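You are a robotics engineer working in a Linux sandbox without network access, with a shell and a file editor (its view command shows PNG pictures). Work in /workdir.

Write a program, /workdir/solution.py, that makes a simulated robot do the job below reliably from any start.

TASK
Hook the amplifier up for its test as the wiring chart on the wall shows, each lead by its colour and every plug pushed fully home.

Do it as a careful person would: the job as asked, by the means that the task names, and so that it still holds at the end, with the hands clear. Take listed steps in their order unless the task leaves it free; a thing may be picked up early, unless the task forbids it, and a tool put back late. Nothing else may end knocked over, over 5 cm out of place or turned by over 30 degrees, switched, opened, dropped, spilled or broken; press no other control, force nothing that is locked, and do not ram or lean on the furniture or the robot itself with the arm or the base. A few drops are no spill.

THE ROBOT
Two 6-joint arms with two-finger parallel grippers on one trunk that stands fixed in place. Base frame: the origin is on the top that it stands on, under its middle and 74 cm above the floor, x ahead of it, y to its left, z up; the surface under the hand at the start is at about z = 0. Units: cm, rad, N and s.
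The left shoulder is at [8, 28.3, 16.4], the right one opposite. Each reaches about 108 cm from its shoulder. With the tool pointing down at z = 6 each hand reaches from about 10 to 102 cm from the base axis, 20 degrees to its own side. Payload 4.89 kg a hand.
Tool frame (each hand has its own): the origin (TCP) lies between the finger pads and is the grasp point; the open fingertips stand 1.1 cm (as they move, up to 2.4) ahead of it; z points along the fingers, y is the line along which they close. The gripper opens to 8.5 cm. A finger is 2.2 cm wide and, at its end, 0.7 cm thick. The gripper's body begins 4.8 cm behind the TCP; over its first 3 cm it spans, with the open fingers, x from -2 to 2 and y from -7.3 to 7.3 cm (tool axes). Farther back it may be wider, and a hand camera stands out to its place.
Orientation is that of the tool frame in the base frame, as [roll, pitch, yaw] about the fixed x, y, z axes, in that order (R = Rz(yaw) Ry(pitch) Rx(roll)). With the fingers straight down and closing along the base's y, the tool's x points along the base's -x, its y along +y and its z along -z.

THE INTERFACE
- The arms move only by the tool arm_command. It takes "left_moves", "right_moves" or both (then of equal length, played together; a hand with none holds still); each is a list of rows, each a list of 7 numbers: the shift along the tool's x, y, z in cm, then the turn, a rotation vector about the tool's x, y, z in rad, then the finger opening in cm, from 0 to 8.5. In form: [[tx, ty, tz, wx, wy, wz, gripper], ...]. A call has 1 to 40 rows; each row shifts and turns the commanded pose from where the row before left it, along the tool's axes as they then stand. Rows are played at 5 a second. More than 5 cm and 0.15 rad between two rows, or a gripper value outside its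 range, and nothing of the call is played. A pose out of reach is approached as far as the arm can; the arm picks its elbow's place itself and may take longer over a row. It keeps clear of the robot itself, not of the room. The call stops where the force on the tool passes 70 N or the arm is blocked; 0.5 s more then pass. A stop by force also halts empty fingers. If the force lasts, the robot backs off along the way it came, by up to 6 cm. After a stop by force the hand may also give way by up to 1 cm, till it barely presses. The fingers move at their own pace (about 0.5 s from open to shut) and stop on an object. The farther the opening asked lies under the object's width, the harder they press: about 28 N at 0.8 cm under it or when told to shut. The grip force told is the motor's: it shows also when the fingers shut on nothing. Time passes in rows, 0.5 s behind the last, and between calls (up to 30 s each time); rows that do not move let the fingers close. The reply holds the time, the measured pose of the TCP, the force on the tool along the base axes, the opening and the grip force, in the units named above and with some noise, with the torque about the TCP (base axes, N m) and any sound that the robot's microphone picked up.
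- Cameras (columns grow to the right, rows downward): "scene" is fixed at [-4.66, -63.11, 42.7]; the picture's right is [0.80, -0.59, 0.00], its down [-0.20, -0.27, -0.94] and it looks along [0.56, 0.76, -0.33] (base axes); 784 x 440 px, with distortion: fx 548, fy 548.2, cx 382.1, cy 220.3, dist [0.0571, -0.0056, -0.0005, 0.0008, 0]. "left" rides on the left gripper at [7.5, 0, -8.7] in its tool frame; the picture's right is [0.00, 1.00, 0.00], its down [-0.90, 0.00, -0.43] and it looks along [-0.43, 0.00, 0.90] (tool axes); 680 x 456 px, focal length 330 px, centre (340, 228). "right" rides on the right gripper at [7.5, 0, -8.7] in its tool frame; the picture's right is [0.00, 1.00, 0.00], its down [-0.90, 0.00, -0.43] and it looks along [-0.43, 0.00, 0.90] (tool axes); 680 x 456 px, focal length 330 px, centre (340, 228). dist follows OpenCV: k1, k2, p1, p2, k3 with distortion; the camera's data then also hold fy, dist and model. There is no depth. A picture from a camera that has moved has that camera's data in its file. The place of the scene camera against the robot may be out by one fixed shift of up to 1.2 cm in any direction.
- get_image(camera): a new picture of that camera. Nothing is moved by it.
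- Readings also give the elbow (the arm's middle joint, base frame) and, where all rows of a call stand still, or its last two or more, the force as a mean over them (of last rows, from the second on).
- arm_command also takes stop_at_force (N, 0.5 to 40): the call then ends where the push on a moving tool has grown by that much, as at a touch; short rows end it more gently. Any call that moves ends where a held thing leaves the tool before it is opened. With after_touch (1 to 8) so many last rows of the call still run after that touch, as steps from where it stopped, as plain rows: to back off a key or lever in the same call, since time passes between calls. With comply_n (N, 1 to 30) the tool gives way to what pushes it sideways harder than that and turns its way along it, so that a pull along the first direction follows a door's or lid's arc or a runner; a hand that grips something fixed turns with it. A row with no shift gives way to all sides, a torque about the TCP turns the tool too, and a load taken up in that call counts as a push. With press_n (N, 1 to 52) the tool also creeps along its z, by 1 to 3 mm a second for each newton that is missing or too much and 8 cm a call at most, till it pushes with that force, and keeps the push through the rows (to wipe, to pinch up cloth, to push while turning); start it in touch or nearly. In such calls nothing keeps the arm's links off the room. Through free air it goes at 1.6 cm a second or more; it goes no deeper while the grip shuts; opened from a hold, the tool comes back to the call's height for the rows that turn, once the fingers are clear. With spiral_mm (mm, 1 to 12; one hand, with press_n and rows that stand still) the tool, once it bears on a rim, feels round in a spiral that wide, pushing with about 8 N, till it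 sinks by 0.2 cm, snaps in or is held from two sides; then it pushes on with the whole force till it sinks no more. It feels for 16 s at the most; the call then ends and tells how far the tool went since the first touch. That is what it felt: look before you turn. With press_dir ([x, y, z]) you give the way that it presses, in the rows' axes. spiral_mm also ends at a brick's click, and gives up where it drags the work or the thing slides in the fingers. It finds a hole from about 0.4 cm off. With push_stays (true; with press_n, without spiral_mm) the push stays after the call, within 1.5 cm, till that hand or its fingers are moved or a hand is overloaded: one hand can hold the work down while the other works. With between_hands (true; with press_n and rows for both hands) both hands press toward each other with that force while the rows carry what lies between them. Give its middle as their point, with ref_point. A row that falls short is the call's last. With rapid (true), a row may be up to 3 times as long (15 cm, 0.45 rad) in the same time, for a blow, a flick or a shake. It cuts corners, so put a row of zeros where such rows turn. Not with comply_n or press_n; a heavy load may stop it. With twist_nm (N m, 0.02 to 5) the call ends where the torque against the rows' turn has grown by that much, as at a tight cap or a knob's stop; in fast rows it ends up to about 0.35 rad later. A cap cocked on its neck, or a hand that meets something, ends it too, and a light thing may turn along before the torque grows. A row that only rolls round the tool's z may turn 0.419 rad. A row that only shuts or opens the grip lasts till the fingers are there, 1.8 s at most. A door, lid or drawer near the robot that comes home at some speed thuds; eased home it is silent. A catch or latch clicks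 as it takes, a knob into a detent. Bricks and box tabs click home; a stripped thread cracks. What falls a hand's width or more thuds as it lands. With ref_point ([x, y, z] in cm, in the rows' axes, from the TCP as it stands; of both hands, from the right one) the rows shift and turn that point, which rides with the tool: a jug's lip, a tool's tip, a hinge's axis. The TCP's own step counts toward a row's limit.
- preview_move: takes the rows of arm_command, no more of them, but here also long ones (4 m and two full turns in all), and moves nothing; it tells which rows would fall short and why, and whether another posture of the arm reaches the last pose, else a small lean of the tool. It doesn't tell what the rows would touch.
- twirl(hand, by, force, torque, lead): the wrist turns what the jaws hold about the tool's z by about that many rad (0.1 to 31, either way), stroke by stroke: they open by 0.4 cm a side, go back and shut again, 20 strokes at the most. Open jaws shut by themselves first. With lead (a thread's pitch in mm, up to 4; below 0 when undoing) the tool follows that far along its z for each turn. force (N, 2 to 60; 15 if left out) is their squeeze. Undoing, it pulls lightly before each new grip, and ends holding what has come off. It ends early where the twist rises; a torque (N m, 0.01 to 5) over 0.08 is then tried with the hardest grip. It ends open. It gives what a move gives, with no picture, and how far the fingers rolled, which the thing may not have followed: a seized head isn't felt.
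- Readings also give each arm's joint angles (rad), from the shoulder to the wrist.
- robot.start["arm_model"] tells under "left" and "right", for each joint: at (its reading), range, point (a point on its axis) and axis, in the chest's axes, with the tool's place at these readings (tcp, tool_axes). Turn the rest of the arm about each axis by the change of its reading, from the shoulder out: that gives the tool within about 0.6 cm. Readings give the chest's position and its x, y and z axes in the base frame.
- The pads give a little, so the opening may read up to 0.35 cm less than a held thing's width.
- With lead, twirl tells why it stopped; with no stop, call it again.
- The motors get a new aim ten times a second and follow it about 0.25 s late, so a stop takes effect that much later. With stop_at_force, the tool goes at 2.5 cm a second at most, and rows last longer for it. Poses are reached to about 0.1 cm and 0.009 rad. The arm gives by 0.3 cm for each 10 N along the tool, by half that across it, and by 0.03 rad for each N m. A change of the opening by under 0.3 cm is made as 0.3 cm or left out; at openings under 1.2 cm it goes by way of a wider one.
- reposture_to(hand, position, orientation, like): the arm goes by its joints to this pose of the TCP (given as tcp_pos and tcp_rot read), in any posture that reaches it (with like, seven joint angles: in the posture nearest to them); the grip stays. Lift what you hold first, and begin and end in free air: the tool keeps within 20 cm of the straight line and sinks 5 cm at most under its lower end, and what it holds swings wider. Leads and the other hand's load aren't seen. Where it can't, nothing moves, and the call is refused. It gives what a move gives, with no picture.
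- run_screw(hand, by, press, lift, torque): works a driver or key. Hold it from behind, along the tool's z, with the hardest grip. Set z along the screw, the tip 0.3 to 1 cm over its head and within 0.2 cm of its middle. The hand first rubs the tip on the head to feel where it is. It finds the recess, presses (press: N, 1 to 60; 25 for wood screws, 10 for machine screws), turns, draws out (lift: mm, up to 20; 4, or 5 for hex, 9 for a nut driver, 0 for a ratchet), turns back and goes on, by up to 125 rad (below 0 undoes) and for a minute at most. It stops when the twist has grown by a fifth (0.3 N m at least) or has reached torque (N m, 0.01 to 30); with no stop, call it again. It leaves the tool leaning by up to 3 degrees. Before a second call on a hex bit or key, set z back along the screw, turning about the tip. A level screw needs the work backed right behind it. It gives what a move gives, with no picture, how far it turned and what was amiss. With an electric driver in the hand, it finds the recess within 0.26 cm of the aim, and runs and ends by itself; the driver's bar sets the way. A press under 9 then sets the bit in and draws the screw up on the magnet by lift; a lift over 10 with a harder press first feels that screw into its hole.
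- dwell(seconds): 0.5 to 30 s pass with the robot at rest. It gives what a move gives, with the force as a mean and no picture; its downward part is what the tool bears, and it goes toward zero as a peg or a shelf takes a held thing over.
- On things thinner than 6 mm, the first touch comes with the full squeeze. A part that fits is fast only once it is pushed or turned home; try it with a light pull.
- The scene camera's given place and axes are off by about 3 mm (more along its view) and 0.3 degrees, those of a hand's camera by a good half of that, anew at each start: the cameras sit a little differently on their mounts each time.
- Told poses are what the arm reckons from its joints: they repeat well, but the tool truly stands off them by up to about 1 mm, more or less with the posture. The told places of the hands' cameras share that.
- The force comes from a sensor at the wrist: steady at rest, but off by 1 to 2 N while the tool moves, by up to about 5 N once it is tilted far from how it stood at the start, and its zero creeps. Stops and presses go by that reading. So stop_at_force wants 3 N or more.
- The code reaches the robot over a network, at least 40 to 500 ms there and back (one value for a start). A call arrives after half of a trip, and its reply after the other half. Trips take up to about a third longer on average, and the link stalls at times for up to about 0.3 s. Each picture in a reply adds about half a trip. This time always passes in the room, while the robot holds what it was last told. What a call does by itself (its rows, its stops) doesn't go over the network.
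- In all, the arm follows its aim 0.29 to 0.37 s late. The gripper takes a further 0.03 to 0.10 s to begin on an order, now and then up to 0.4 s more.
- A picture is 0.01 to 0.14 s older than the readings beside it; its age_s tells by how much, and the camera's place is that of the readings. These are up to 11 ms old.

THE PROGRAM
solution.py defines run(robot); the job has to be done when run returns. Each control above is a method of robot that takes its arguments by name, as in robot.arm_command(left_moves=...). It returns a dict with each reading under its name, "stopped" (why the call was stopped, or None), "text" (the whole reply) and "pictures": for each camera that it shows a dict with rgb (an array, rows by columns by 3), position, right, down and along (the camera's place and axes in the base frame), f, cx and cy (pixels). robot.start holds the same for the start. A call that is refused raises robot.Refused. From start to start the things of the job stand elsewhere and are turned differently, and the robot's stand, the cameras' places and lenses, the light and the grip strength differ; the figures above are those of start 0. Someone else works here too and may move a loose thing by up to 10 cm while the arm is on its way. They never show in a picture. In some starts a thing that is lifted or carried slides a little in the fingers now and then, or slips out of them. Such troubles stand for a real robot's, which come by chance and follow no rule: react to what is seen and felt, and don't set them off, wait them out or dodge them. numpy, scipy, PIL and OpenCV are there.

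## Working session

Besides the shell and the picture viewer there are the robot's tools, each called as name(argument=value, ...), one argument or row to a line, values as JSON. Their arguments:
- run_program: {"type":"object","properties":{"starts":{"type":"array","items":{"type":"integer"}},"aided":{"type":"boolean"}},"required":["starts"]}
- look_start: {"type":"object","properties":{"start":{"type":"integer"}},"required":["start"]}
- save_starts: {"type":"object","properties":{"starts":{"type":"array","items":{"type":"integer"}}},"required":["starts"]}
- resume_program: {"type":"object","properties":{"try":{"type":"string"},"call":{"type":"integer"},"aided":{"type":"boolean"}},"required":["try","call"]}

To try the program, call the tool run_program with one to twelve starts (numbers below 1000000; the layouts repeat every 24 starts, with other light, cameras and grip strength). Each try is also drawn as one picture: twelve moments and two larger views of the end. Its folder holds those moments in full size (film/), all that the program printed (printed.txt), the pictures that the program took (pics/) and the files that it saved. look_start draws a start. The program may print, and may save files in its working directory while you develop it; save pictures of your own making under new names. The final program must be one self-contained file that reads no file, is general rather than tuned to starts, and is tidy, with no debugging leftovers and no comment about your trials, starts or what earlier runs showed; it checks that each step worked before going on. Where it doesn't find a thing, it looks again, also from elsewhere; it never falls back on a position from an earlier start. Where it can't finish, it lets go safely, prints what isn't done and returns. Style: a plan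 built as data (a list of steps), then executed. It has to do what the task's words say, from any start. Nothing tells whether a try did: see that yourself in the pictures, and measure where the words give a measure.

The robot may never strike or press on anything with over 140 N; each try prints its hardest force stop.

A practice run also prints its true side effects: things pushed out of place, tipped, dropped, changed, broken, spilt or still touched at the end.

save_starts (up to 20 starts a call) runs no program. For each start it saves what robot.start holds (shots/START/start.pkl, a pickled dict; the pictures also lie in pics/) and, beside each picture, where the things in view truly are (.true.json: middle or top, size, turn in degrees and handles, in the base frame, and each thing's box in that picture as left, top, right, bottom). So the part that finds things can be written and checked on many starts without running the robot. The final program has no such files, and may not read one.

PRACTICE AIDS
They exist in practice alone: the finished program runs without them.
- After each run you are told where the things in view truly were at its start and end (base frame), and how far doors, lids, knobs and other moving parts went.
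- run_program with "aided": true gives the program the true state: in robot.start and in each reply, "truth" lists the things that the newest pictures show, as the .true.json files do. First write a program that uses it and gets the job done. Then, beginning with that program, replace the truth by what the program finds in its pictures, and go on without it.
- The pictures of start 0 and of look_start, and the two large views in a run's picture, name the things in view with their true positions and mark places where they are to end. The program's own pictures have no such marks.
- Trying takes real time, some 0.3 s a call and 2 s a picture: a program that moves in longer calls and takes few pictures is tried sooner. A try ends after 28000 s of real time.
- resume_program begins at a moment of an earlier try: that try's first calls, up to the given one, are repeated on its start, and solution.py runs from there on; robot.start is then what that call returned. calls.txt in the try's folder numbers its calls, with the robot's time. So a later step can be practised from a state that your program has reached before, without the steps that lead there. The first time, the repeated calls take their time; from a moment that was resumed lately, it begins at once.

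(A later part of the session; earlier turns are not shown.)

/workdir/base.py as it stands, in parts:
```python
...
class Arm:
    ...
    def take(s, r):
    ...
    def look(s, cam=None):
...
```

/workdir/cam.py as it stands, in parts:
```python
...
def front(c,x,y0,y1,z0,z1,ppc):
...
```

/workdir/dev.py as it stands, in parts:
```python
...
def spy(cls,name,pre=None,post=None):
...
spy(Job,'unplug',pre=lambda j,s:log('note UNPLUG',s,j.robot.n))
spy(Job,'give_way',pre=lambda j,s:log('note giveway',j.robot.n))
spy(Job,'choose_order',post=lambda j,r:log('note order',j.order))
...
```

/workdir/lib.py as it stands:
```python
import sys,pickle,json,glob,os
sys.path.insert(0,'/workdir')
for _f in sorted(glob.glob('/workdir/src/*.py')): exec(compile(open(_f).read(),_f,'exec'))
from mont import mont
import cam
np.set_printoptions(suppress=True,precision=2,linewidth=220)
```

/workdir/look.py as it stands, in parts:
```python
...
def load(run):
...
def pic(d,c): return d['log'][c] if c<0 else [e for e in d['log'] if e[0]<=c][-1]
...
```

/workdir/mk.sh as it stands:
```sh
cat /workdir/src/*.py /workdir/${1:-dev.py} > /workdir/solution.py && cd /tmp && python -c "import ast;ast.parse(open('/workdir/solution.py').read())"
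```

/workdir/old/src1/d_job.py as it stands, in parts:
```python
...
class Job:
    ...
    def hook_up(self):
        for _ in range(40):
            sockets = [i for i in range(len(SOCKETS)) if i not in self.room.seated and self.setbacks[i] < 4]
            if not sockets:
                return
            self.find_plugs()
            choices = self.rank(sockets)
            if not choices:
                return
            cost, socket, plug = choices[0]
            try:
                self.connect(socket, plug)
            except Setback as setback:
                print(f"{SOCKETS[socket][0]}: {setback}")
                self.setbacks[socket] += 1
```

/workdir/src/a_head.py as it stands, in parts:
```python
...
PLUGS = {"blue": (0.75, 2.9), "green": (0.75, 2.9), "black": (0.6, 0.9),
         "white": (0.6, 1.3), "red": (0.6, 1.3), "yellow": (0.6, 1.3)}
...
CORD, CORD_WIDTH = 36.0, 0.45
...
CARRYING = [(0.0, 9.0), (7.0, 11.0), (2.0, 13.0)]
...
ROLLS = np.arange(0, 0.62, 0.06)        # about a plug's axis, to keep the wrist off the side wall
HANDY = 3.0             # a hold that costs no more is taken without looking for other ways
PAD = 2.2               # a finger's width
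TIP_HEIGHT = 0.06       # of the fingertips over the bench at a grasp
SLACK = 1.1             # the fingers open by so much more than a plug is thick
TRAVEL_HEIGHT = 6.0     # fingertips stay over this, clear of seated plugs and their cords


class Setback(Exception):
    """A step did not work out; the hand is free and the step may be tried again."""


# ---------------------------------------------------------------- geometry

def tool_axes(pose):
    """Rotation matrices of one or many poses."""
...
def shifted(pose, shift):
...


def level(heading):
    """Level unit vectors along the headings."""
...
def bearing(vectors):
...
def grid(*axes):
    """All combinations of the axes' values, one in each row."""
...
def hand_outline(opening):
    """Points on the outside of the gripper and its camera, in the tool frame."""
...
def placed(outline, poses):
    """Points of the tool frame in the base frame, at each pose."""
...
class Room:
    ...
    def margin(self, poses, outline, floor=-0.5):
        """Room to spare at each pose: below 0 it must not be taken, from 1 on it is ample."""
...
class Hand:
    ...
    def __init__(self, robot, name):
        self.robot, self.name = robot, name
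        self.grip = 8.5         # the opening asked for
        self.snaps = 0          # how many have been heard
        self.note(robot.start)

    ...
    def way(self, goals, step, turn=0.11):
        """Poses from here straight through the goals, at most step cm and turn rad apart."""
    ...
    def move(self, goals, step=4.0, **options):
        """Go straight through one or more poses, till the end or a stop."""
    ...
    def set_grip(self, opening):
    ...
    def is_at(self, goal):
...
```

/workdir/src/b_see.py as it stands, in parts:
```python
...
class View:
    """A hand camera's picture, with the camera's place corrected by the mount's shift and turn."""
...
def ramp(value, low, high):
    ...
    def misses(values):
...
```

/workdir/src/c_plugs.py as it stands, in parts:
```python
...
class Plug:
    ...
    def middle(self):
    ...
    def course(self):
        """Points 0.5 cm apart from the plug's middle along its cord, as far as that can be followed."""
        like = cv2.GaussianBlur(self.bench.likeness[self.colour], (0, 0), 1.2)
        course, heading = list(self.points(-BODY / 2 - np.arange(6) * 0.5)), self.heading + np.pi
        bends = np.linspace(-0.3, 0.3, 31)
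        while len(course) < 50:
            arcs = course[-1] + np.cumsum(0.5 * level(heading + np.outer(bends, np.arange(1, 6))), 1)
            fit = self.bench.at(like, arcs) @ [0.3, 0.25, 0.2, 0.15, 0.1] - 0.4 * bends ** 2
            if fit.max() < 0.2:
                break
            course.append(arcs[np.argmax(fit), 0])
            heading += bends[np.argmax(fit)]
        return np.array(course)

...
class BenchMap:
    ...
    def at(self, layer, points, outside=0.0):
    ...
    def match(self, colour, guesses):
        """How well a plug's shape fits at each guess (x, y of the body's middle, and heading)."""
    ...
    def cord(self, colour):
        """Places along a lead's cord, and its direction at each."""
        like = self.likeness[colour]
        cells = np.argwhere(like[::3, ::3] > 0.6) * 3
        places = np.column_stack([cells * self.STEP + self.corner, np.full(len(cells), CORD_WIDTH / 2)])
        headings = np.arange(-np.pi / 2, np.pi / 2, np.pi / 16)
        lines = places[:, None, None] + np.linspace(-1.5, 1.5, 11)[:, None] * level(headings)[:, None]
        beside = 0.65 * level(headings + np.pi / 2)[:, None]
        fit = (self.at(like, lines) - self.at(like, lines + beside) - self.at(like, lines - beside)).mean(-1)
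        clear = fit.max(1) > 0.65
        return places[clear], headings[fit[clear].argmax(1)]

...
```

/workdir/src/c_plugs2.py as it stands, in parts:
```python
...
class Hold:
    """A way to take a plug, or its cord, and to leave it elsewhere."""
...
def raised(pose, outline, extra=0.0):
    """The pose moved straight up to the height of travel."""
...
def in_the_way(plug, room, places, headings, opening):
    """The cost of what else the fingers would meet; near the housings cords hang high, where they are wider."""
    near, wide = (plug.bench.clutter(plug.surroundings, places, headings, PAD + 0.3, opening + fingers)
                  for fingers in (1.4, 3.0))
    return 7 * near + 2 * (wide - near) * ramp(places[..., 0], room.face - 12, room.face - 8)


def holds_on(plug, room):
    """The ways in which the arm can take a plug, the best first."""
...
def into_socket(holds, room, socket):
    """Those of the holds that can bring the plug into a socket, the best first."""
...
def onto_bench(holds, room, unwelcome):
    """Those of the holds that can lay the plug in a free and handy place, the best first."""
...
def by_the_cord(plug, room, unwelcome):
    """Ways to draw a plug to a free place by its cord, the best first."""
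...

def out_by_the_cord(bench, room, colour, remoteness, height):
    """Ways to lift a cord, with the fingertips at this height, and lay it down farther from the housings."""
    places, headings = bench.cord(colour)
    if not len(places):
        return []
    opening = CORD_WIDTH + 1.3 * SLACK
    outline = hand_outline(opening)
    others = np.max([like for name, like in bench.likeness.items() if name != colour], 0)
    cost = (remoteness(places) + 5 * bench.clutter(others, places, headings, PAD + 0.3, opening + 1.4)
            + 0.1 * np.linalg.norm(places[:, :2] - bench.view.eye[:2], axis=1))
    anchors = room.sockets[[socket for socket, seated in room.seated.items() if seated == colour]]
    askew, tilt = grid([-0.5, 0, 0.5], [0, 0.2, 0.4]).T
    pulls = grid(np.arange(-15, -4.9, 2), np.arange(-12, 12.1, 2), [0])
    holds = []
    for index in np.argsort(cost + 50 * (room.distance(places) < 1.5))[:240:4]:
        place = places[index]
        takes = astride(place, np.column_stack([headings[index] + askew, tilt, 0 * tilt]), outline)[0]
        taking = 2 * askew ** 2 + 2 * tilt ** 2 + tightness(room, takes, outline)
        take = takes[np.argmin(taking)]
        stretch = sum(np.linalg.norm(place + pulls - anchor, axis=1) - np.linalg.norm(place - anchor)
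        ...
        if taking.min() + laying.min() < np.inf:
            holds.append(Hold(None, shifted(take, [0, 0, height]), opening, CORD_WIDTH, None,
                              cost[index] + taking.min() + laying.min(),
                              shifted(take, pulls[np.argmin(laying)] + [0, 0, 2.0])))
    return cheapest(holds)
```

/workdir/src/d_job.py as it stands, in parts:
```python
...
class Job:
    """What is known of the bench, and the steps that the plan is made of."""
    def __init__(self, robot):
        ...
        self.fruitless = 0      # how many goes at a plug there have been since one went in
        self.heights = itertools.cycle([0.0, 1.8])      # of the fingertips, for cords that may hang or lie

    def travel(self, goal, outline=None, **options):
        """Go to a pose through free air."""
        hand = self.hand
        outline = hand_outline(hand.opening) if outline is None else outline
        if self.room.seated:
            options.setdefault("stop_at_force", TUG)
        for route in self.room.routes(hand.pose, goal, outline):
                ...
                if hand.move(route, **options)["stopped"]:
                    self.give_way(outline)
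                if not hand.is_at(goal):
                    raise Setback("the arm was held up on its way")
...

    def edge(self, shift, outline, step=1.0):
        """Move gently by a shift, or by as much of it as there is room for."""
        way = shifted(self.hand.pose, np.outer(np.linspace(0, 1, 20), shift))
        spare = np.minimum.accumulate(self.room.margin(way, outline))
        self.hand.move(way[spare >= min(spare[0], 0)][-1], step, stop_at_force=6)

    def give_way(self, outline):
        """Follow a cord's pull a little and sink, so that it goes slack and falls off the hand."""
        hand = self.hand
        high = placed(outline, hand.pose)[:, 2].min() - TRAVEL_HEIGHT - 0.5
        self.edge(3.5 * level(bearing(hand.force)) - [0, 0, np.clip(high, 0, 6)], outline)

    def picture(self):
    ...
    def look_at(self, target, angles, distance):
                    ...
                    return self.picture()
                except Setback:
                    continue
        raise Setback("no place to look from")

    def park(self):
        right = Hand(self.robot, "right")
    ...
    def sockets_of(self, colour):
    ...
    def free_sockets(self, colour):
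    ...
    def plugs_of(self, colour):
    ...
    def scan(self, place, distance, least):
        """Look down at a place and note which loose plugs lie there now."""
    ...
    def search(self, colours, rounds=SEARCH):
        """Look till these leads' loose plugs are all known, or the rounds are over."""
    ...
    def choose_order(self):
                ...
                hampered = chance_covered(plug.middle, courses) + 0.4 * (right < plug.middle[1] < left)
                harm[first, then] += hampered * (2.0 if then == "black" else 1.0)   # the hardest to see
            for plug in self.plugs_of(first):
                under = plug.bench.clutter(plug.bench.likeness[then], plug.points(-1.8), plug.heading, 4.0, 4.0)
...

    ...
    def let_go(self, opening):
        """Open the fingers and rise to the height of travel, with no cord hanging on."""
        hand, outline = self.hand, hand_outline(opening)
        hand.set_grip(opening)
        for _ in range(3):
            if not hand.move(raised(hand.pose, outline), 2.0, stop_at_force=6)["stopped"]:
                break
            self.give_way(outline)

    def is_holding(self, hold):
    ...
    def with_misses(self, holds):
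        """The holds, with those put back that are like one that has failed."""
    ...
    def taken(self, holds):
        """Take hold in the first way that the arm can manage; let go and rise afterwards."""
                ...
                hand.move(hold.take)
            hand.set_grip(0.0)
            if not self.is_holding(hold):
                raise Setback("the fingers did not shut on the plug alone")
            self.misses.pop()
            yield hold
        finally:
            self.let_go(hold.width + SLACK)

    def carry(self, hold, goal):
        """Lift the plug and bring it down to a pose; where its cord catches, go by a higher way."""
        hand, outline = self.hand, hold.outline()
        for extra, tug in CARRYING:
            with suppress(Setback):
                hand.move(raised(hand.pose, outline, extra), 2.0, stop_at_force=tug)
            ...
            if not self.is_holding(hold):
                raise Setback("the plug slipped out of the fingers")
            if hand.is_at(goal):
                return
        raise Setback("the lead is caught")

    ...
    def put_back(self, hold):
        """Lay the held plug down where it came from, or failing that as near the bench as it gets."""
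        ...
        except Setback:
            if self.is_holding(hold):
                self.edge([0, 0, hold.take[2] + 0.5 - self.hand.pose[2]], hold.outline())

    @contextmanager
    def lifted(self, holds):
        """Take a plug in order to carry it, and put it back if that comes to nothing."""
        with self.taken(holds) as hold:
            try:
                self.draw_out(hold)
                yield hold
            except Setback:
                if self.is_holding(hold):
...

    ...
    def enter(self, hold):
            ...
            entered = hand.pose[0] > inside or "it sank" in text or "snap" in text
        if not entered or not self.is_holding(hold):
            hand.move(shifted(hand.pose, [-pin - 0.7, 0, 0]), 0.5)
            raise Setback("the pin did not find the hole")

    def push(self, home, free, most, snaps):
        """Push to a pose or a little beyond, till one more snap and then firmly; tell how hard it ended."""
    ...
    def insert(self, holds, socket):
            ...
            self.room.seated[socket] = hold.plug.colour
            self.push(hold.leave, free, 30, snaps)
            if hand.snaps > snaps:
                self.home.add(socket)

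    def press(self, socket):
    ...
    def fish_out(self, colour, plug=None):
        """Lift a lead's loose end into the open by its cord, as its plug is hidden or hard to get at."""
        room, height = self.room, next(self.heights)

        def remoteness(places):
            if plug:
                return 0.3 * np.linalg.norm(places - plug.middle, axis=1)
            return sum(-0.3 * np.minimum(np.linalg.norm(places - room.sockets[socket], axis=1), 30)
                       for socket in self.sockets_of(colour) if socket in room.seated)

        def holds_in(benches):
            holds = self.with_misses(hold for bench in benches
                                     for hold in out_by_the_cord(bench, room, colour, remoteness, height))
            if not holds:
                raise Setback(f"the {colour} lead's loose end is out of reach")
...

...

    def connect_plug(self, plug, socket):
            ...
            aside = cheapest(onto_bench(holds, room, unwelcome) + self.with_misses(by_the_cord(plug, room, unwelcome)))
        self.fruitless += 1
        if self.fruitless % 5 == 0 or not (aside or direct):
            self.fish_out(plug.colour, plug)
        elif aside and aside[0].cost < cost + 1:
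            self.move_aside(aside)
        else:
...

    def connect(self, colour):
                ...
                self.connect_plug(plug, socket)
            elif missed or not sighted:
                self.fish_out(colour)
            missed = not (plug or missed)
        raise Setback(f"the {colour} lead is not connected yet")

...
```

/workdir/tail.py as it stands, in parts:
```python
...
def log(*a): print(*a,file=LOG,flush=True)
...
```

View /workdir/v/t.png

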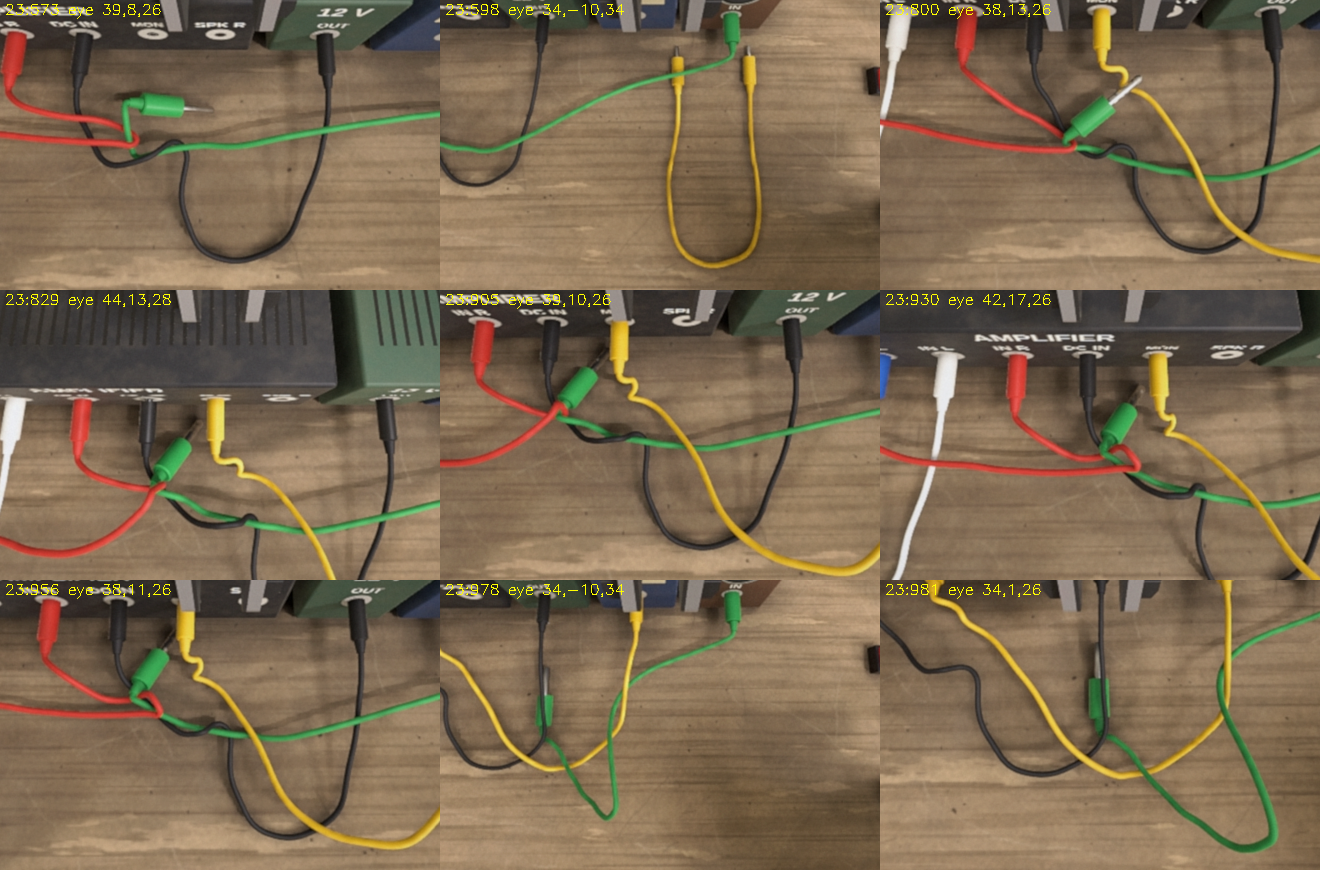

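```bash
cd /workdir; cat > decide.py <<'E'
# usage: decide.py RUN:call ... -> the best option of each kind at the logged 'take' after that picture
exec(open('/workdir/look.py').read().split("if __name__")[0])
import re,types
CH=['blue','white','red','blue','white','red','black','yellow','green','black','yellow','green']
def state(run,call):
    d,room=load(run); last=None
    for l in open(f'/workdir/runs/{run}/log.txt'):
        m=re.match(r'\s+\[(\d+)\]',l)
        if m and int(m[1])>call: break
        if l.startswith('take insert'): last=int(l.split()[2])
        if l.startswith('prof') and last is not None: room.seated[last]=CH[last]
    job=Job.__new__(Job); job.room,job.chart,job.loose,job.misses,job.mount,job.fruitless=room,CH,[],[],d['mount'],0
    n,p,_=pic(d,call); job.look_at=lambda *a:View(p,d['mount'])
    return job,job.scan([0,0],26,0.3)
def hs(h): return 'none' if not h else f'{h[0].cost:.1f} at {h[0].take[:2].round(1)} {np.degrees(h[0].take[3:5]).round()} to {h[0].leave[:2].round(1)}'
if __name__=='__main__':
  for a in sys.argv[1:]:
    run,call=a.split(':'); job,b=state(run,int(call)); room=job.room
    l=[l for l in open(f'/workdir/runs/{run}/log.txt') if l.startswith('take') and f'[{call}]' in l][0]
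    col,x,y=re.search(r'(\w+)\((\S+?),(\S+?),',l).groups()
    plug=min(job.plugs_of(col),key=lambda p:np.hypot(p.front[0]-float(x),p.front[1]-float(y))); sock=job.free_sockets(col)[0]
    holds=holds_on(plug,room); un=partial(job.unwelcome,plug,[])
    print(a[9:],l.split()[1],col,'%.2f course %d'%(plug.score,len(plug.course)),'| direct',hs(into_socket(holds,room,sock))[:4],'| aside',hs(onto_bench(holds,room,un))[:4],'| drag',hs(by_the_cord(plug,room,un)))
E
python decide.py 021_start20:341 021_start23:{289,310,981,461} 022_start106:360 021_start63:156 021_start21:189 022_start103:317 022_start108:901 022_start100:128
```

```text
20:341 aside black 0.64 course 50 | direct 12.0 | aside 12.1 | drag 4.0 at [29.7 22.7] [69.  0.] to [24.2  8.8]
23:289 aside red 0.78 course 10 | direct 12.7 | aside 12.1 | drag 12.3 at [40.  10.3] [-64.   0.] to [30.1 10.5]
23:310 insert red 0.82 course 50 | direct 5.7  | aside 5.3  | drag 6.0 at [29.9 18.7] [-75.   0.] to [31.4 29.5]Traceback (most recent call last):
  File "/workdir/decide.py", line 21, in <module>
    plug=min(job.plugs_of(col),key=lambda p:np.hypot(p.front[0]-float(x),p.front[1]-float(y))); sock=job.free_sockets(col)[0]
ValueError: min() iterable argument is empty
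```

```bash
cd /workdir; sed -i "s/if l.startswith('prof') and last is not None: room.seated\[last\]=CH\[last\]/if l.startswith('!!'): last=None\n        if l.startswith('prof') and last is not None: room.seated[last]=CH[last]/" decide.py; python decide.py 021_start23:{981,461} 022_start106:360 021_start63:156 021_start21:189 022_start103:317 022_start108:901 022_start100:128
```

```text
23:981 insert green 0.60 course 6 | direct 3.5  | aside 3.2  | drag none
23:461 insert green 0.81 course 11 | direct 2.8  | aside 3.6  | drag 12.4 at [41.4 15.1] [10. 11.] to [32.1 11.4]
106:360 aside red 0.66 course 31 | direct 4.4  | aside 4.6  | drag 5.3 at [34.6 10.5] [59.  0.] to [33.1  7.9]
63:156 aside black 0.79 course 23 | direct 3.2  | aside 2.3  | drag 8.0 at [29.5 21.5] [-8.  0.] to [25.4 27.1]
21:189 aside blue 0.80 course 24 | direct 12.8 | aside 12.2 | drag 10.3 at [34.7 22.3] [11.  0.] to [27.2 17.2]
103:317 aside white 0.78 course 36 | direct 7.1  | aside 6.1  | drag 6.1 at [31.4 46.4] [74.  0.] to [30.6 43.6]
108:901 drag white 0.69 course 50 | direct none | aside none | drag 6.0 at [34.  44.3] [82. 23.] to [31.4 36.8]
100:128 aside black 0.82 course 23 | direct 3.2  | aside 2.2  | drag 8.6 at [23.7 20.8] [8. 0.] to [18.8 20.1]
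```

```bash
cd /workdir; show(){ awk -v a=$2 -v b=$3 '{n=substr($1,2)+0} /^  \[/{on=(n>=a && n<=b)} on' runs/$1/log.txt | sed -E "s/t=[0-9]+ \([0-9]+\) //; s/\{'stop_at_force': //; s/left_mean force: \[[^]]*\]//; s/ +/ /g" | cut -c1-250; }; show 022_start108 931 945; echo; show 022_start103 339 345;  grep -A1 "^prof white" runs/022_start103/log.txt | grep prof | cut -c1-420; python look.py 022_start108:923,950 022_start103:331,404 -c 4 -s 0.8
```

```text
 [932] n=7 9.0} [38.12 22.86 9.18] F [-0.9, 0.5, 0.3] o 1.2 
 [933] n=3 9.0} [37.97 22.87 6.21] F [0.1, 0.1, 0.9] o 1.2 
 [934] n=11 {'press_n': 7} [39.26 22.77 6.21] F [-4.6, -1.7, 1.7] o 1.2 
 [935] n=5 {'press_n': 8, 'spiral_mm': 7} [40.15 22.59 7.12] F [-0.2, 0.3, 0.7] o 0.0 stopped in row 5 (left hand): it sank and bears again, or is held from two sides; the comm the left tool went since the first touch: [0.93, -0.18, 0.89]
 [936] n=5 [38.16 22.6 7.07] F [0.0, 0.0, 0.9] o 0.0 
!! enter the pin did not find the hole
 [937] n=1 [38.16 22.6 7.07] F [-0.1, 0.1, 0.8] o 2.28 
 [938] n=2 6} [38.12 22.58 9.21] F [-0.5, 0.0, 0.5] o 2.28 
!! insert the pin did not find the hole
!! connect the pin did not find the hole
== connect white after call 938
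 [940] n=5 12.0} [38.99 38.03 15.98] F [-1.1, -0.5, 0.8] o 2.28 
 [941] pic
loose 
note lost white
 [943] n=3 12.0} [35.2 35.65 23.8 ] F [-0.3, 0.2, 1.1] o 2.28 
 [944] pic
loose 

 [339] n=10 9.0} [43.24 54.31 9.04] F [-0.2, -0.4, -0.7] o 1.19 
 [340] n=4 9.0} [43.2 54.34 5.9 ] F [0.4, -0.9, -0.5] o 1.19 
 [341] n=11 {'press_n': 7} [44.11 54.36 5.88] F [-7.5, -0.9, 1.4] o 1.19 
 [342] n=5 {'press_n': 8, 'spiral_mm': 7} [44.37 54.27 6.49] F [-1.6, 0.6, -0.8] o 1.19 stopped in row 5 (left hand): it sank and bears again, or is held from two sides; the comm the left tool went since the first touch: [0.27, -0.08, 0.58]
 [343] n=1 [44.37 54.29 6.49] F [-8.0, -0.9, 0.8] o 1.19 
 [344] n=1 [44.39 54.32 6.5 ] F [-15.5, -0.8, 2.7] o 1.19 
 [345] n=1 [44.42 54.31 6.49] F [-18.3, 0.2, 0.0] o 1.19 
prof white -0.16:6:2,1 -0.17:12:4,1 -0.07:16:2,2 0.09:18*:0,-0 0.12:22:1,1 0.28:25:2,1 0.26:8:-2,-5 tilt 0.06 0.03
prof white -0.82:8:-1,1 -0.80:16:-1,3 -0.77:18:0,0 -0.73:24:-0,1 -0.72:33:-0,1 -0.72:33:0,0 -0.72:33:-0,0 -0.72:32:-0,0 -0.72:29:-2,-2 -0.69:35:0,1 -0.64:36:-2,-2 -0.60:36:0,0 -0.60:33:-0,-2 -0.59:33:-1,0 -0.59:33:-0,0 -0.63:12:-2,-4 tilt 0.16 0.03
prof white -1.08:0:0,0 -0.89:0:-0,0 -0.68:0:-0,0 -0.47:0:0,-0 -0.24:0:-0,-0 -0.11:0:-0,-1 0.11:0:-0,-0 0.32:0:0,-0 0.50:0:-0,-0 0.72:0:0,-0 0.72:0:0,-0 tilt 0.00 0.01
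prof white -0.38:8:-1,1 -0.31:13:1,1 -0.10:10:0,-1 0.09:10*:-1,-1 0.10:18:-0,0 0.12:25:-1,2 0.09:7:-1,-2 tilt 0.16 0.01
```

View /workdir/v/t.png

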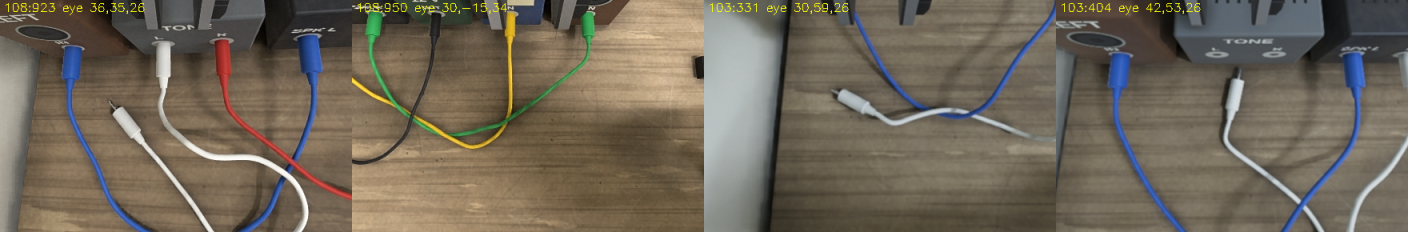

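```bash
cd /workdir; tail -12 runs/022_start107/log.txt | cut -c1-170; python - <<'E'
def edit(p,*pairs):
    s=open(p).read()
    for a,b in pairs:
        assert s.count(a)==1,(p,a,s.count(a))
        s=s.replace(a,b)
    open(p,'w').write(s)

edit('src/a_head.py',
('''    """A step did not work out; the hand is free and the step may be tried again."""
''','''    """A step did not work out; the hand is free and the step may be tried again."""


class Caught(Setback):
    """The lead in the hand is held back by something."""
'''),
('''HANDY = 3.0             # a hold that costs no more is taken without looking for other ways
''','''HANDY = 3.0             # a hold that costs no more is taken without looking for other ways
AWKWARD = 5.0           # where all holds cost more, the lead is first lifted out by its cord
'''),
('''SLACK = 1.1             # the fingers open by so much more than a plug is thick
''','''SLACK = 1.1             # the fingers open by so much more than a plug is thick
WIDE = 8.5              # the widest opening
'''),
('self.grip = 8.5         # the','self.grip = WIDE        # the'))

edit('src/c_plugs.py',
('''        bends = np.linspace(-0.3, 0.3, 31)
        while len(course) < 50:
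            arcs = course[-1] + np.cumsum(0.5 * level(heading + np.outer(bends, np.arange(1, 6))), 1)
            fit = self.bench.at(like, arcs) @ [0.3, 0.25, 0.2, 0.15, 0.1] - 0.4 * bends ** 2
            if fit.max() < 0.2:
                break
            course.append(arcs[np.argmax(fit), 0])
            heading += bends[np.argmax(fit)]
''','''        kinks, bends = grid(np.linspace(-0.8, 0.8, 9), np.linspace(-0.3, 0.3, 31)).T
        turns = kinks[:, None] + np.outer(bends, np.arange(1, 6))
        while len(course) < 50:
            arcs = course[-1] + np.cumsum(0.5 * level(heading + turns), 1)
            fit = self.bench.at(like, arcs) @ [0.3, 0.25, 0.2, 0.15, 0.1] - 0.4 * bends ** 2 - 0.35 * np.abs(kinks)
            if fit.max() < 0.2:
                break
            course.append(arcs[np.argmax(fit), 0])
            heading += turns[np.argmax(fit), 0]
'''),
('''        headings = np.arange(-np.pi / 2, np.pi / 2, np.pi / 16)
        lines = places[:, None, None] + np.linspace(-1.5, 1.5, 11)[:, None] * level(headings)[:, None]
''','''        headings = np.arange(-np.pi / 2, np.pi / 2, np.pi / 24)
        lines = places[:, None, None] + np.linspace(-2.5, 2.5, 15)[:, None] * level(headings)[:, None]
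'''),
('clear = fit.max(1) > 0.65','clear = fit.max(1, initial=0) > 0.65'))

edit('src/c_plugs2.py',
('    return 7 * near + 2 * (wide','    return 7 * near + 8 * near ** 2 + 2 * (wide'),
('''def out_by_the_cord(bench, room, colour, remoteness, height):
    """Ways to lift a cord, with the fingertips at this height, and lay it down farther from the housings."""''',
'''def out_by_the_cord(bench, room, colour, remoteness):
    """Ways to lift a cord and lay it down farther from the housings, the best first."""'''),
('''            holds.append(Hold(None, shifted(take, [0, 0, height]), opening, CORD_WIDTH, None,
                              cost[index] + taking.min() + laying.min(),
                              shifted(take, pulls[np.argmin(laying)] + [0, 0, 2.0])))
''','''            leave = shifted(take, pulls[np.argmin(laying)] + [0, 0, 2.0])
            holds.append(Hold(None, take, opening, CORD_WIDTH, None, cost[index] + taking.min() + laying.min(), leave))
'''))

edit('src/d_job.py',
('''        self.heights = itertools.cycle([0.0, 1.8])      # of the fingertips, for cords that may hang or lie
''','''        self.caught = set()     # the leads that could not be carried by a plug when last tried
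'''),
('''        """Go to a pose through free air."""
        hand = self.hand
        outline = hand_outline(hand.opening) if outline is None else outline
''','''        """Go to a pose through free air, with the outline given if the hand holds something."""
        hand, yield_to_pull = self.hand, partial(self.give_way, outline)
        if outline is None:
            outline, yield_to_pull = hand_outline(hand.opening), self.shed
'''),
('''                    self.give_way(outline)
                if not hand.is_at(goal):''','''                    yield_to_pull(hand.force)
                if not hand.is_at(goal):'''),
('''        """Move gently by a shift, or by as much of it as there is room for."""''',
'''        """Move gently by a shift, or by as much of it as there is room for; tell whether nothing held it up."""'''),
('''        self.hand.move(way[spare >= min(spare[0], 0)][-1], step, stop_at_force=6)
''','''        return not self.hand.move(way[spare >= min(spare[0], 0)][-1], step, stop_at_force=6)["stopped"]
'''),
('''    def give_way(self, outline):
        """Follow a cord's pull a little and sink, so that it goes slack and falls off the hand."""
        hand = self.hand
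        high = placed(outline, hand.pose)[:, 2].min() - TRAVEL_HEIGHT - 0.5
        self.edge(3.5 * level(bearing(hand.force)) - [0, 0, np.clip(high, 0, 6)], outline)
''','''    def give_way(self, outline, pull):
        """Follow a cord's pull a little and sink, so that it goes slack."""
        high = placed(outline, self.hand.pose)[:, 2].min() - TRAVEL_HEIGHT - 0.5
        self.edge(4 * level(bearing(pull)) - [0, 0, np.clip(high, 0, 8)], outline)

    def shed(self, pull):
        """Get a cord off the empty fingers: open them wide, give way to it and rise straight up."""
        hand = self.hand
        for _ in range(4):
            if self.room.margin(hand.pose, hand_outline(WIDE))[0] > 0:
                hand.set_grip(WIDE)
            self.give_way(hand_outline(hand.grip), pull)
            if self.edge([0, 0, 14], hand_outline(hand.grip)):
                return
            pull = hand.force
'''),
('''                harm[first, then] += hampered * (2.0 if then == "black" else 1.0)   # the hardest to see
''','''                hard_to_see, hard_to_reach = then == "black", ramp(self.room.wall - plug.middle[1], 14, 8)
                harm[first, then] += hampered * (1 + hard_to_see + hard_to_reach)
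'''),
('''        """Open the fingers and rise to the height of travel, with no cord hanging on."""
        hand, outline = self.hand, hand_outline(opening)
        hand.set_grip(opening)
        for _ in range(3):
            if not hand.move(raised(hand.pose, outline), 2.0, stop_at_force=6)["stopped"]:
                break
            self.give_way(outline)
''','''        """Open the fingers and rise to the height of travel, with no cord hanging on."""
        hand = self.hand
        hand.set_grip(opening)
        if hand.move(raised(hand.pose, hand_outline(opening)), 2.0, stop_at_force=6)["stopped"]:
            self.shed(hand.force)
'''),
('''            hand.set_grip(0.0)
            if not self.is_holding(hold):
                raise Setback("the fingers did not shut on the plug alone")
''','''            hand.set_grip(0.0)
            if hold.front is None and not self.is_holding(hold):    # a cord may hang higher up
                hand.set_grip(hold.opening)
                hand.move(shifted(hold.take, [0, 0, 2.0]), stop_at_force=8)
                hand.set_grip(0.0)
            if not self.is_holding(hold):
                raise Setback("the fingers did not take a clean hold")
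'''),
('''    def carry(self, hold, goal):
        """Lift the plug and bring it down to a pose; where its cord catches, go by a higher way."""
        hand, outline = self.hand, hold.outline()
        for extra, tug in CARRYING:
''','''    def carry(self, hold, goal, harder=0.0):
        """Lift what is held and bring it down to a pose; where its cord catches, go by a higher way."""
        hand, outline = self.hand, hold.outline()
        for extra, tug in (np.array(CARRYING) + [0, harder]).tolist():
'''),
('''raise Setback("the plug slipped out of the fingers")''','''raise Setback("the lead slipped out of the fingers")'''),
('''        raise Setback("the lead is caught")''','''        raise Caught("the lead is caught")'''),
('''            except Setback:
                if self.is_holding(hold):
                    self.put_back(hold)
                raise
''','''            except Setback as setback:
                if isinstance(setback, Caught):
                    self.caught.add(hold.plug.colour)
                if self.is_holding(hold):
                    self.put_back(hold)
                raise
'''),
('''        if not entered or not self.is_holding(hold):
''','''        if not entered and self.is_holding(hold):
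'''),
('''        hand = self.hand
        with self.lifted(holds) as hold:
            self.carry(hold, shifted(hold.leave, [-PLUGS[hold.plug.colour][1] - 0.7, 0, 0]))
''','''        hand, pin = self.hand, PLUGS[holds[0].plug.colour][1]
        with self.lifted(holds) as hold:
            self.carry(hold, shifted(hold.leave, [-pin - 0.7, 0, 0]))
'''),
('''            self.push(hold.leave, free, 30, snaps)
            if hand.snaps > snaps:
                self.home.add(socket)
''','''            if self.is_holding(hold):
                self.push(hold.leave, free, 30, snaps)
            if hand.snaps > snaps:
                self.home.add(socket)
            if pin < 1.0:       # so short a pin can snap in askew
                self.doubtful.add(socket)
'''),
('''        """Lift a lead's loose end into the open by its cord, as its plug is hidden or hard to get at."""
        room, height = self.room, next(self.heights)

        def remoteness(places):
            if plug:
                return 0.3 * np.linalg.norm(places - plug.middle, axis=1)
            return sum(-0.3 * np.minimum(np.linalg.norm(places - room.sockets[socket], axis=1), 30)
                       for socket in self.sockets_of(colour) if socket in room.seated)

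        def holds_in(benches):
            holds = self.with_misses(hold for bench in benches
                                     for hold in out_by_the_cord(bench, room, colour, remoteness, height))
''','''        """Lift a lead's loose end into the open by its cord, as its plug is hidden, caught or hard to get at."""
        room = self.room
        self.caught.discard(colour)

        def remoteness(places):
            if plug:
                return 0.3 * np.abs(np.linalg.norm(places - plug.middle, axis=1) - 9)
            return sum(0.3 * np.abs(np.linalg.norm(places - room.sockets[socket], axis=1) - 28)
                       for socket in self.sockets_of(colour) if socket in room.seated)

        def holds_in(benches):
            holds = self.with_misses(hold for bench in benches
                                     for hold in out_by_the_cord(bench, room, colour, remoteness))
'''),
('''        with self.taken(holds) as hold:
            self.carry(hold, hold.leave)

    def connect_plug''','''        with self.taken(holds) as hold:
            self.misses.append(hold.take[:2])
            self.carry(hold, hold.leave, min(1.5 * self.fruitless, 8))

    def connect_plug'''),
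('''        self.fruitless += 1
        if self.fruitless % 5 == 0 or not (aside or direct):
            self.fish_out(plug.colour, plug)
        elif aside and aside[0].cost < cost + 1:
''','''        least = min([cost] + [hold.cost for hold in aside])
        self.fruitless += 1
        if plug.colour in self.caught or least > AWKWARD + 2 * self.fruitless or self.fruitless % 5 == 0:
            self.fish_out(plug.colour, plug)
        elif aside and aside[0].cost < cost + 1:
'''),
('''            elif missed or not sighted:
                self.fish_out(colour)''','''            elif missed or not sighted:
                self.fruitless += 1
                self.fish_out(colour)'''))

edit('dev.py',("spy(Job,'give_way',pre=lambda j,s:log('note giveway',j.robot.n))","spy(Job,'shed',pre=lambda j,s:log('note SHED',j.robot.n))"))
E
sh mk.sh; awk 'length>120' src/*.py; python decide.py 021_start20:341 021_start23:{289,310,981,461} 022_start106:360 021_start63:156 021_start21:189 022_start103:{276,317} 022_start108:901 022_start107:47
```

```text
gap black -0.16000000000000014
gap yellow -0.08000000000000018
  [489] t=1142 (4) n=5 {'stop_at_force': 12.0} [ 50.15 -22.23  18.08] F [0.3, 1.1, -0.7] o 2.23 
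  [490] pic
gap green -0.08000000000000018
note inspect missing []
  [492] t=1172 (15) n=18 {'stop_at_force': 12.0} [42.6  44.98 38.56] F [0.3, -0.1, -0.9] o 2.23 
  [494] t=1173 (1) n=1 {'stop_at_force': 12.0} [42.55 45.05 38.11] F [0.0, 0.1, -0.9] o 2.23 
  [496] t=1180 (3) n=4 {'stop_at_force': 12.0} [42.1 39.8 26.1] F [0.3, 1.1, -0.3] o 2.23 
  [497] pic
  [499] t=1197 (9) n=11 {'stop_at_force': 12.0} [42.06 -0.35 26.17] F [0.3, 1.2, -0.4] o 2.23 
  [500] pic
20:341 aside black 0.64 course 50 | direct 27.4 | aside 27.5 | drag 4.0 at [29.7 22.7] [69.  0.] to [24.2  8.8]
23:289 aside red 0.78 course 10 | direct 26.0 | aside 25.3 | drag 23.9 at [40.  10.3] [116.   0.] to [30.1 10.5]
23:310 insert red 0.82 course 50 | direct 10.3 | aside 9.3  | drag 6.0 at [29.9 18.7] [-75.   0.] to [31.4 29.5]
23:981 insert green 0.60 course 50 | direct 4.9  | aside 4.2  | drag 2.3 at [29.6 -3.6] [28.  0.] to [ 21.9 -11.4]
23:461 insert green 0.81 course 50 | direct 2.9  | aside 3.6  | drag 4.2 at [40.3 13.4] [-84.  11.] to [37.6  4.8]
106:360 aside red 0.66 course 32 | direct 6.7  | aside 6.9  | drag 5.3 at [34.6 10.5] [59.  0.] to [33.1  7.9]
63:156 aside black 0.79 course 23 | direct 3.3  | aside 2.4  | drag 8.4 at [29.5 21.5] [-8.  0.] to [25.4 27.1]
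21:189 aside blue 0.80 course 24 | direct 31.2 | aside 30.9 | drag 10.3 at [34.7 22.2] [7. 0.] to [26.1 17.2]
103:276 drag white 0.65 course 50 | direct 78.6 | aside 77.2 | drag 7.5 at [28.4 54.8] [ 41. -11.] to [20.5 55.4]
103:317 aside white 0.78 course 36 | direct 10.4 | aside 9.5  | drag 6.1 at [31.4 46.4] [74.  0.] to [30.6 43.6]
108:901 drag white 0.69 course 50 | direct none | aside none | drag 6.0 at [34.  44.3] [82. 23.] to [31.4 36.8]
107:47 drag green 0.86 course 23 | direct 38.1 | aside 38.3 | drag 6.6 at [35.6  3.1] [12.  0.] to [29.8  7. ]
```

```bash
cd /workdir; ls; wc -l src/*.py; cat mk.sh; cat dev.py
```

```text
base.py
cam.py
cmp.py
cmp2.py
col.py
decide.py
dev.py
ev.sh
exp.py
exp1.py
held.py
kin.py
lib.py
look.py
maps.py
mk.sh
mont.py
mrot.py
old
pics
res.py
runs
shots
solution.py
src
start0
tail.py
top.py
under.py
v
  325 src/a_head.py
  143 src/b_see.py
  164 src/c_plugs.py
  207 src/c_plugs2.py
  537 src/d_job.py
 1376 total
cat /workdir/src/*.py /workdir/${1:-dev.py} > /workdir/solution.py && cd /tmp && python -c "import ast;ast.parse(open('/workdir/solution.py').read())"


# ---- dev harness
import pickle, time, functools, re, traceback
np.set_printoptions(suppress=True,precision=2,linewidth=200)
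LOG=open('log.txt','w'); SHORT=[]
def log(*a): print(*a,file=LOG,flush=True)
class Spy:
    def __init__(s,robot): s.r=robot; s.n=0; s.pics=[]; s.truth=None; s.t=0
    def __getattr__(s,k):
        v=getattr(s.r,k)
        if not callable(v) or k=='Refused': return v
        def f(**kw):
            t=time.time(); r=v(**kw); s.n+=1
            if 'truth' in r: s.truth=r['truth']
            if k=='get_image': s.pics.append((s.n,r['pictures'][kw['camera']],r.get('truth'))); log(f'  [{s.n}] pic')
            elif k=='preview_move':
                if 'short' in r['text']: log(f'  [{s.n}] preview',r['text'][:160])
            else:
                s.t=r['time']; o={a:b for a,b in kw.items() if 'moves' not in a and a!='press_dir'}
                extra=[l for l in r['text'].split('\n') if re.match('heard|the left tool went|left_mean',l)]
                log(f"  [{s.n}] t={r['time']:.0f} ({time.time()-t:.0f}) n={len(kw.get('left_moves',[]))}",o or '',np.array(r['left_tcp_pos']),'F',r['left_force'],'o',r['left_opening'],(r['stopped'] or '')[:90],*extra)
            return r
        return f
def spy(cls,name,pre=None,post=None):
    g=getattr(cls,name)
    @functools.wraps(g)
    def f(self,*a,**k):
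        if pre: pre(self,*a)
        try: r=g(self,*a,**k)
        except Setback as e:
            log('!!',name,e); raise
        if post: post(self,r,*a)
        return r
    setattr(cls,name,f)
def pl(p): return f'{p.colour}({p.front[0]:.1f},{p.front[1]:.1f},{np.degrees(p.heading):.0f};{p.score:.2f})'
spy(Job,'scan',post=lambda j,r,*a:log('loose',' '.join(pl(p) for p in j.loose if p.bench is r)))
spy(Job,'connect',pre=lambda j,c:log(f'== connect {c} after call {j.robot.n}'))
spy(Job,'clear_way',pre=lambda j,c:log(f'== clear_way {c} after call {j.robot.n}'))
def hd(h): return f'{pl(h.plug)} cost {h.cost:.1f} clut {h.plug.bench.clutter(h.plug.surroundings,h.plug.points(-1.85),h.plug.heading,2.4,3.7):.2f} ang {np.degrees(h.take[3:]).round()} at {h.take[:2].round(1)} to {h.leave[:2].round(1)}'
spy(Job,'insert',pre=lambda j,h,s:log('take insert',s,f'[{j.robot.n}]',hd(h[0])))
spy(Job,'move_aside',pre=lambda j,h:log('take','drag' if h[0].front is None else 'aside',f'[{j.robot.n}]',hd(h[0])))
spy(Job,'press',pre=lambda j,s:s in j.home-j.doubtful or s not in j.room.seated or log('note press',s))
spy(Job,'unplug',pre=lambda j,s:log('note UNPLUG',s,j.robot.n))
spy(Job,'shed',pre=lambda j,s:log('note SHED',j.robot.n))
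spy(Job,'choose_order',post=lambda j,r:log('note order',j.order))
spy(Job,'survey',post=lambda j,r:log('survey',j.room.wall,j.room.sockets[[0,-1]].ravel(),j.mount))
_nudge=Hand.nudge; PROF=[]
def nudge(self,*a,**k):
    r=_nudge(self,*a,**k); PROF.append((self.pose[0],self.force,'snap' in r['text'],self.pose[4])); return r
Hand.nudge=nudge
def _en(j,h): PROF.clear()
spy(Job,'enter',pre=_en)
def _pu(j,r,home,*a):
    log('prof',list(j.room.seated.values())[-1],' '.join(f'{x-home[0]:.2f}:{-f[0]:.0f}'+'*'*s+f':{f[1]:.0f},{f[2]:.0f}' for x,f,s,t in PROF),'tilt %.2f %.2f'%(PROF[0][3],max(p[3] for p in PROF)-min(p[3] for p in PROF))); PROF.clear()
spy(Job,'push',post=_pu)

spy(Job,'inspect',post=lambda j,r:log('note inspect missing',[i for i in range(12) if i not in j.home-j.doubtful]))
spy(BenchMap,'standoff',post=lambda b,r,c,s:log('gap',c,r))
spy(Job,'fish_out',pre=lambda j,c,p=None:log('note FISH',c,j.robot.n,pl(p) if p else ''))
spy(Job,'close_look',post=lambda j,r,p:r or log('note lost',p.colour)); spy(Job,'carry')
JOB=[]; spy(Job,'park',pre=lambda j:JOB.append(j))
_run=run
def run(robot):
    r=Spy(robot); t=time.time()
    try: _run(r)
    except Exception: print(traceback.format_exc()[-700:])
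    job=JOB[0]
    if job.room.sockets is not None:
      with suppress(Setback):
        for w in (20,60): job.look_at([job.room.face-11,job.room.wall-w,0],FROM_ABOVE,36)
    print('real %.0f'%(time.time()-t))
    pickle.dump(dict(log=r.pics,mount=job.mount,sockets=job.room.sockets,face=job.room.face,wall=job.room.wall),open('run.pkl','wb'))
```

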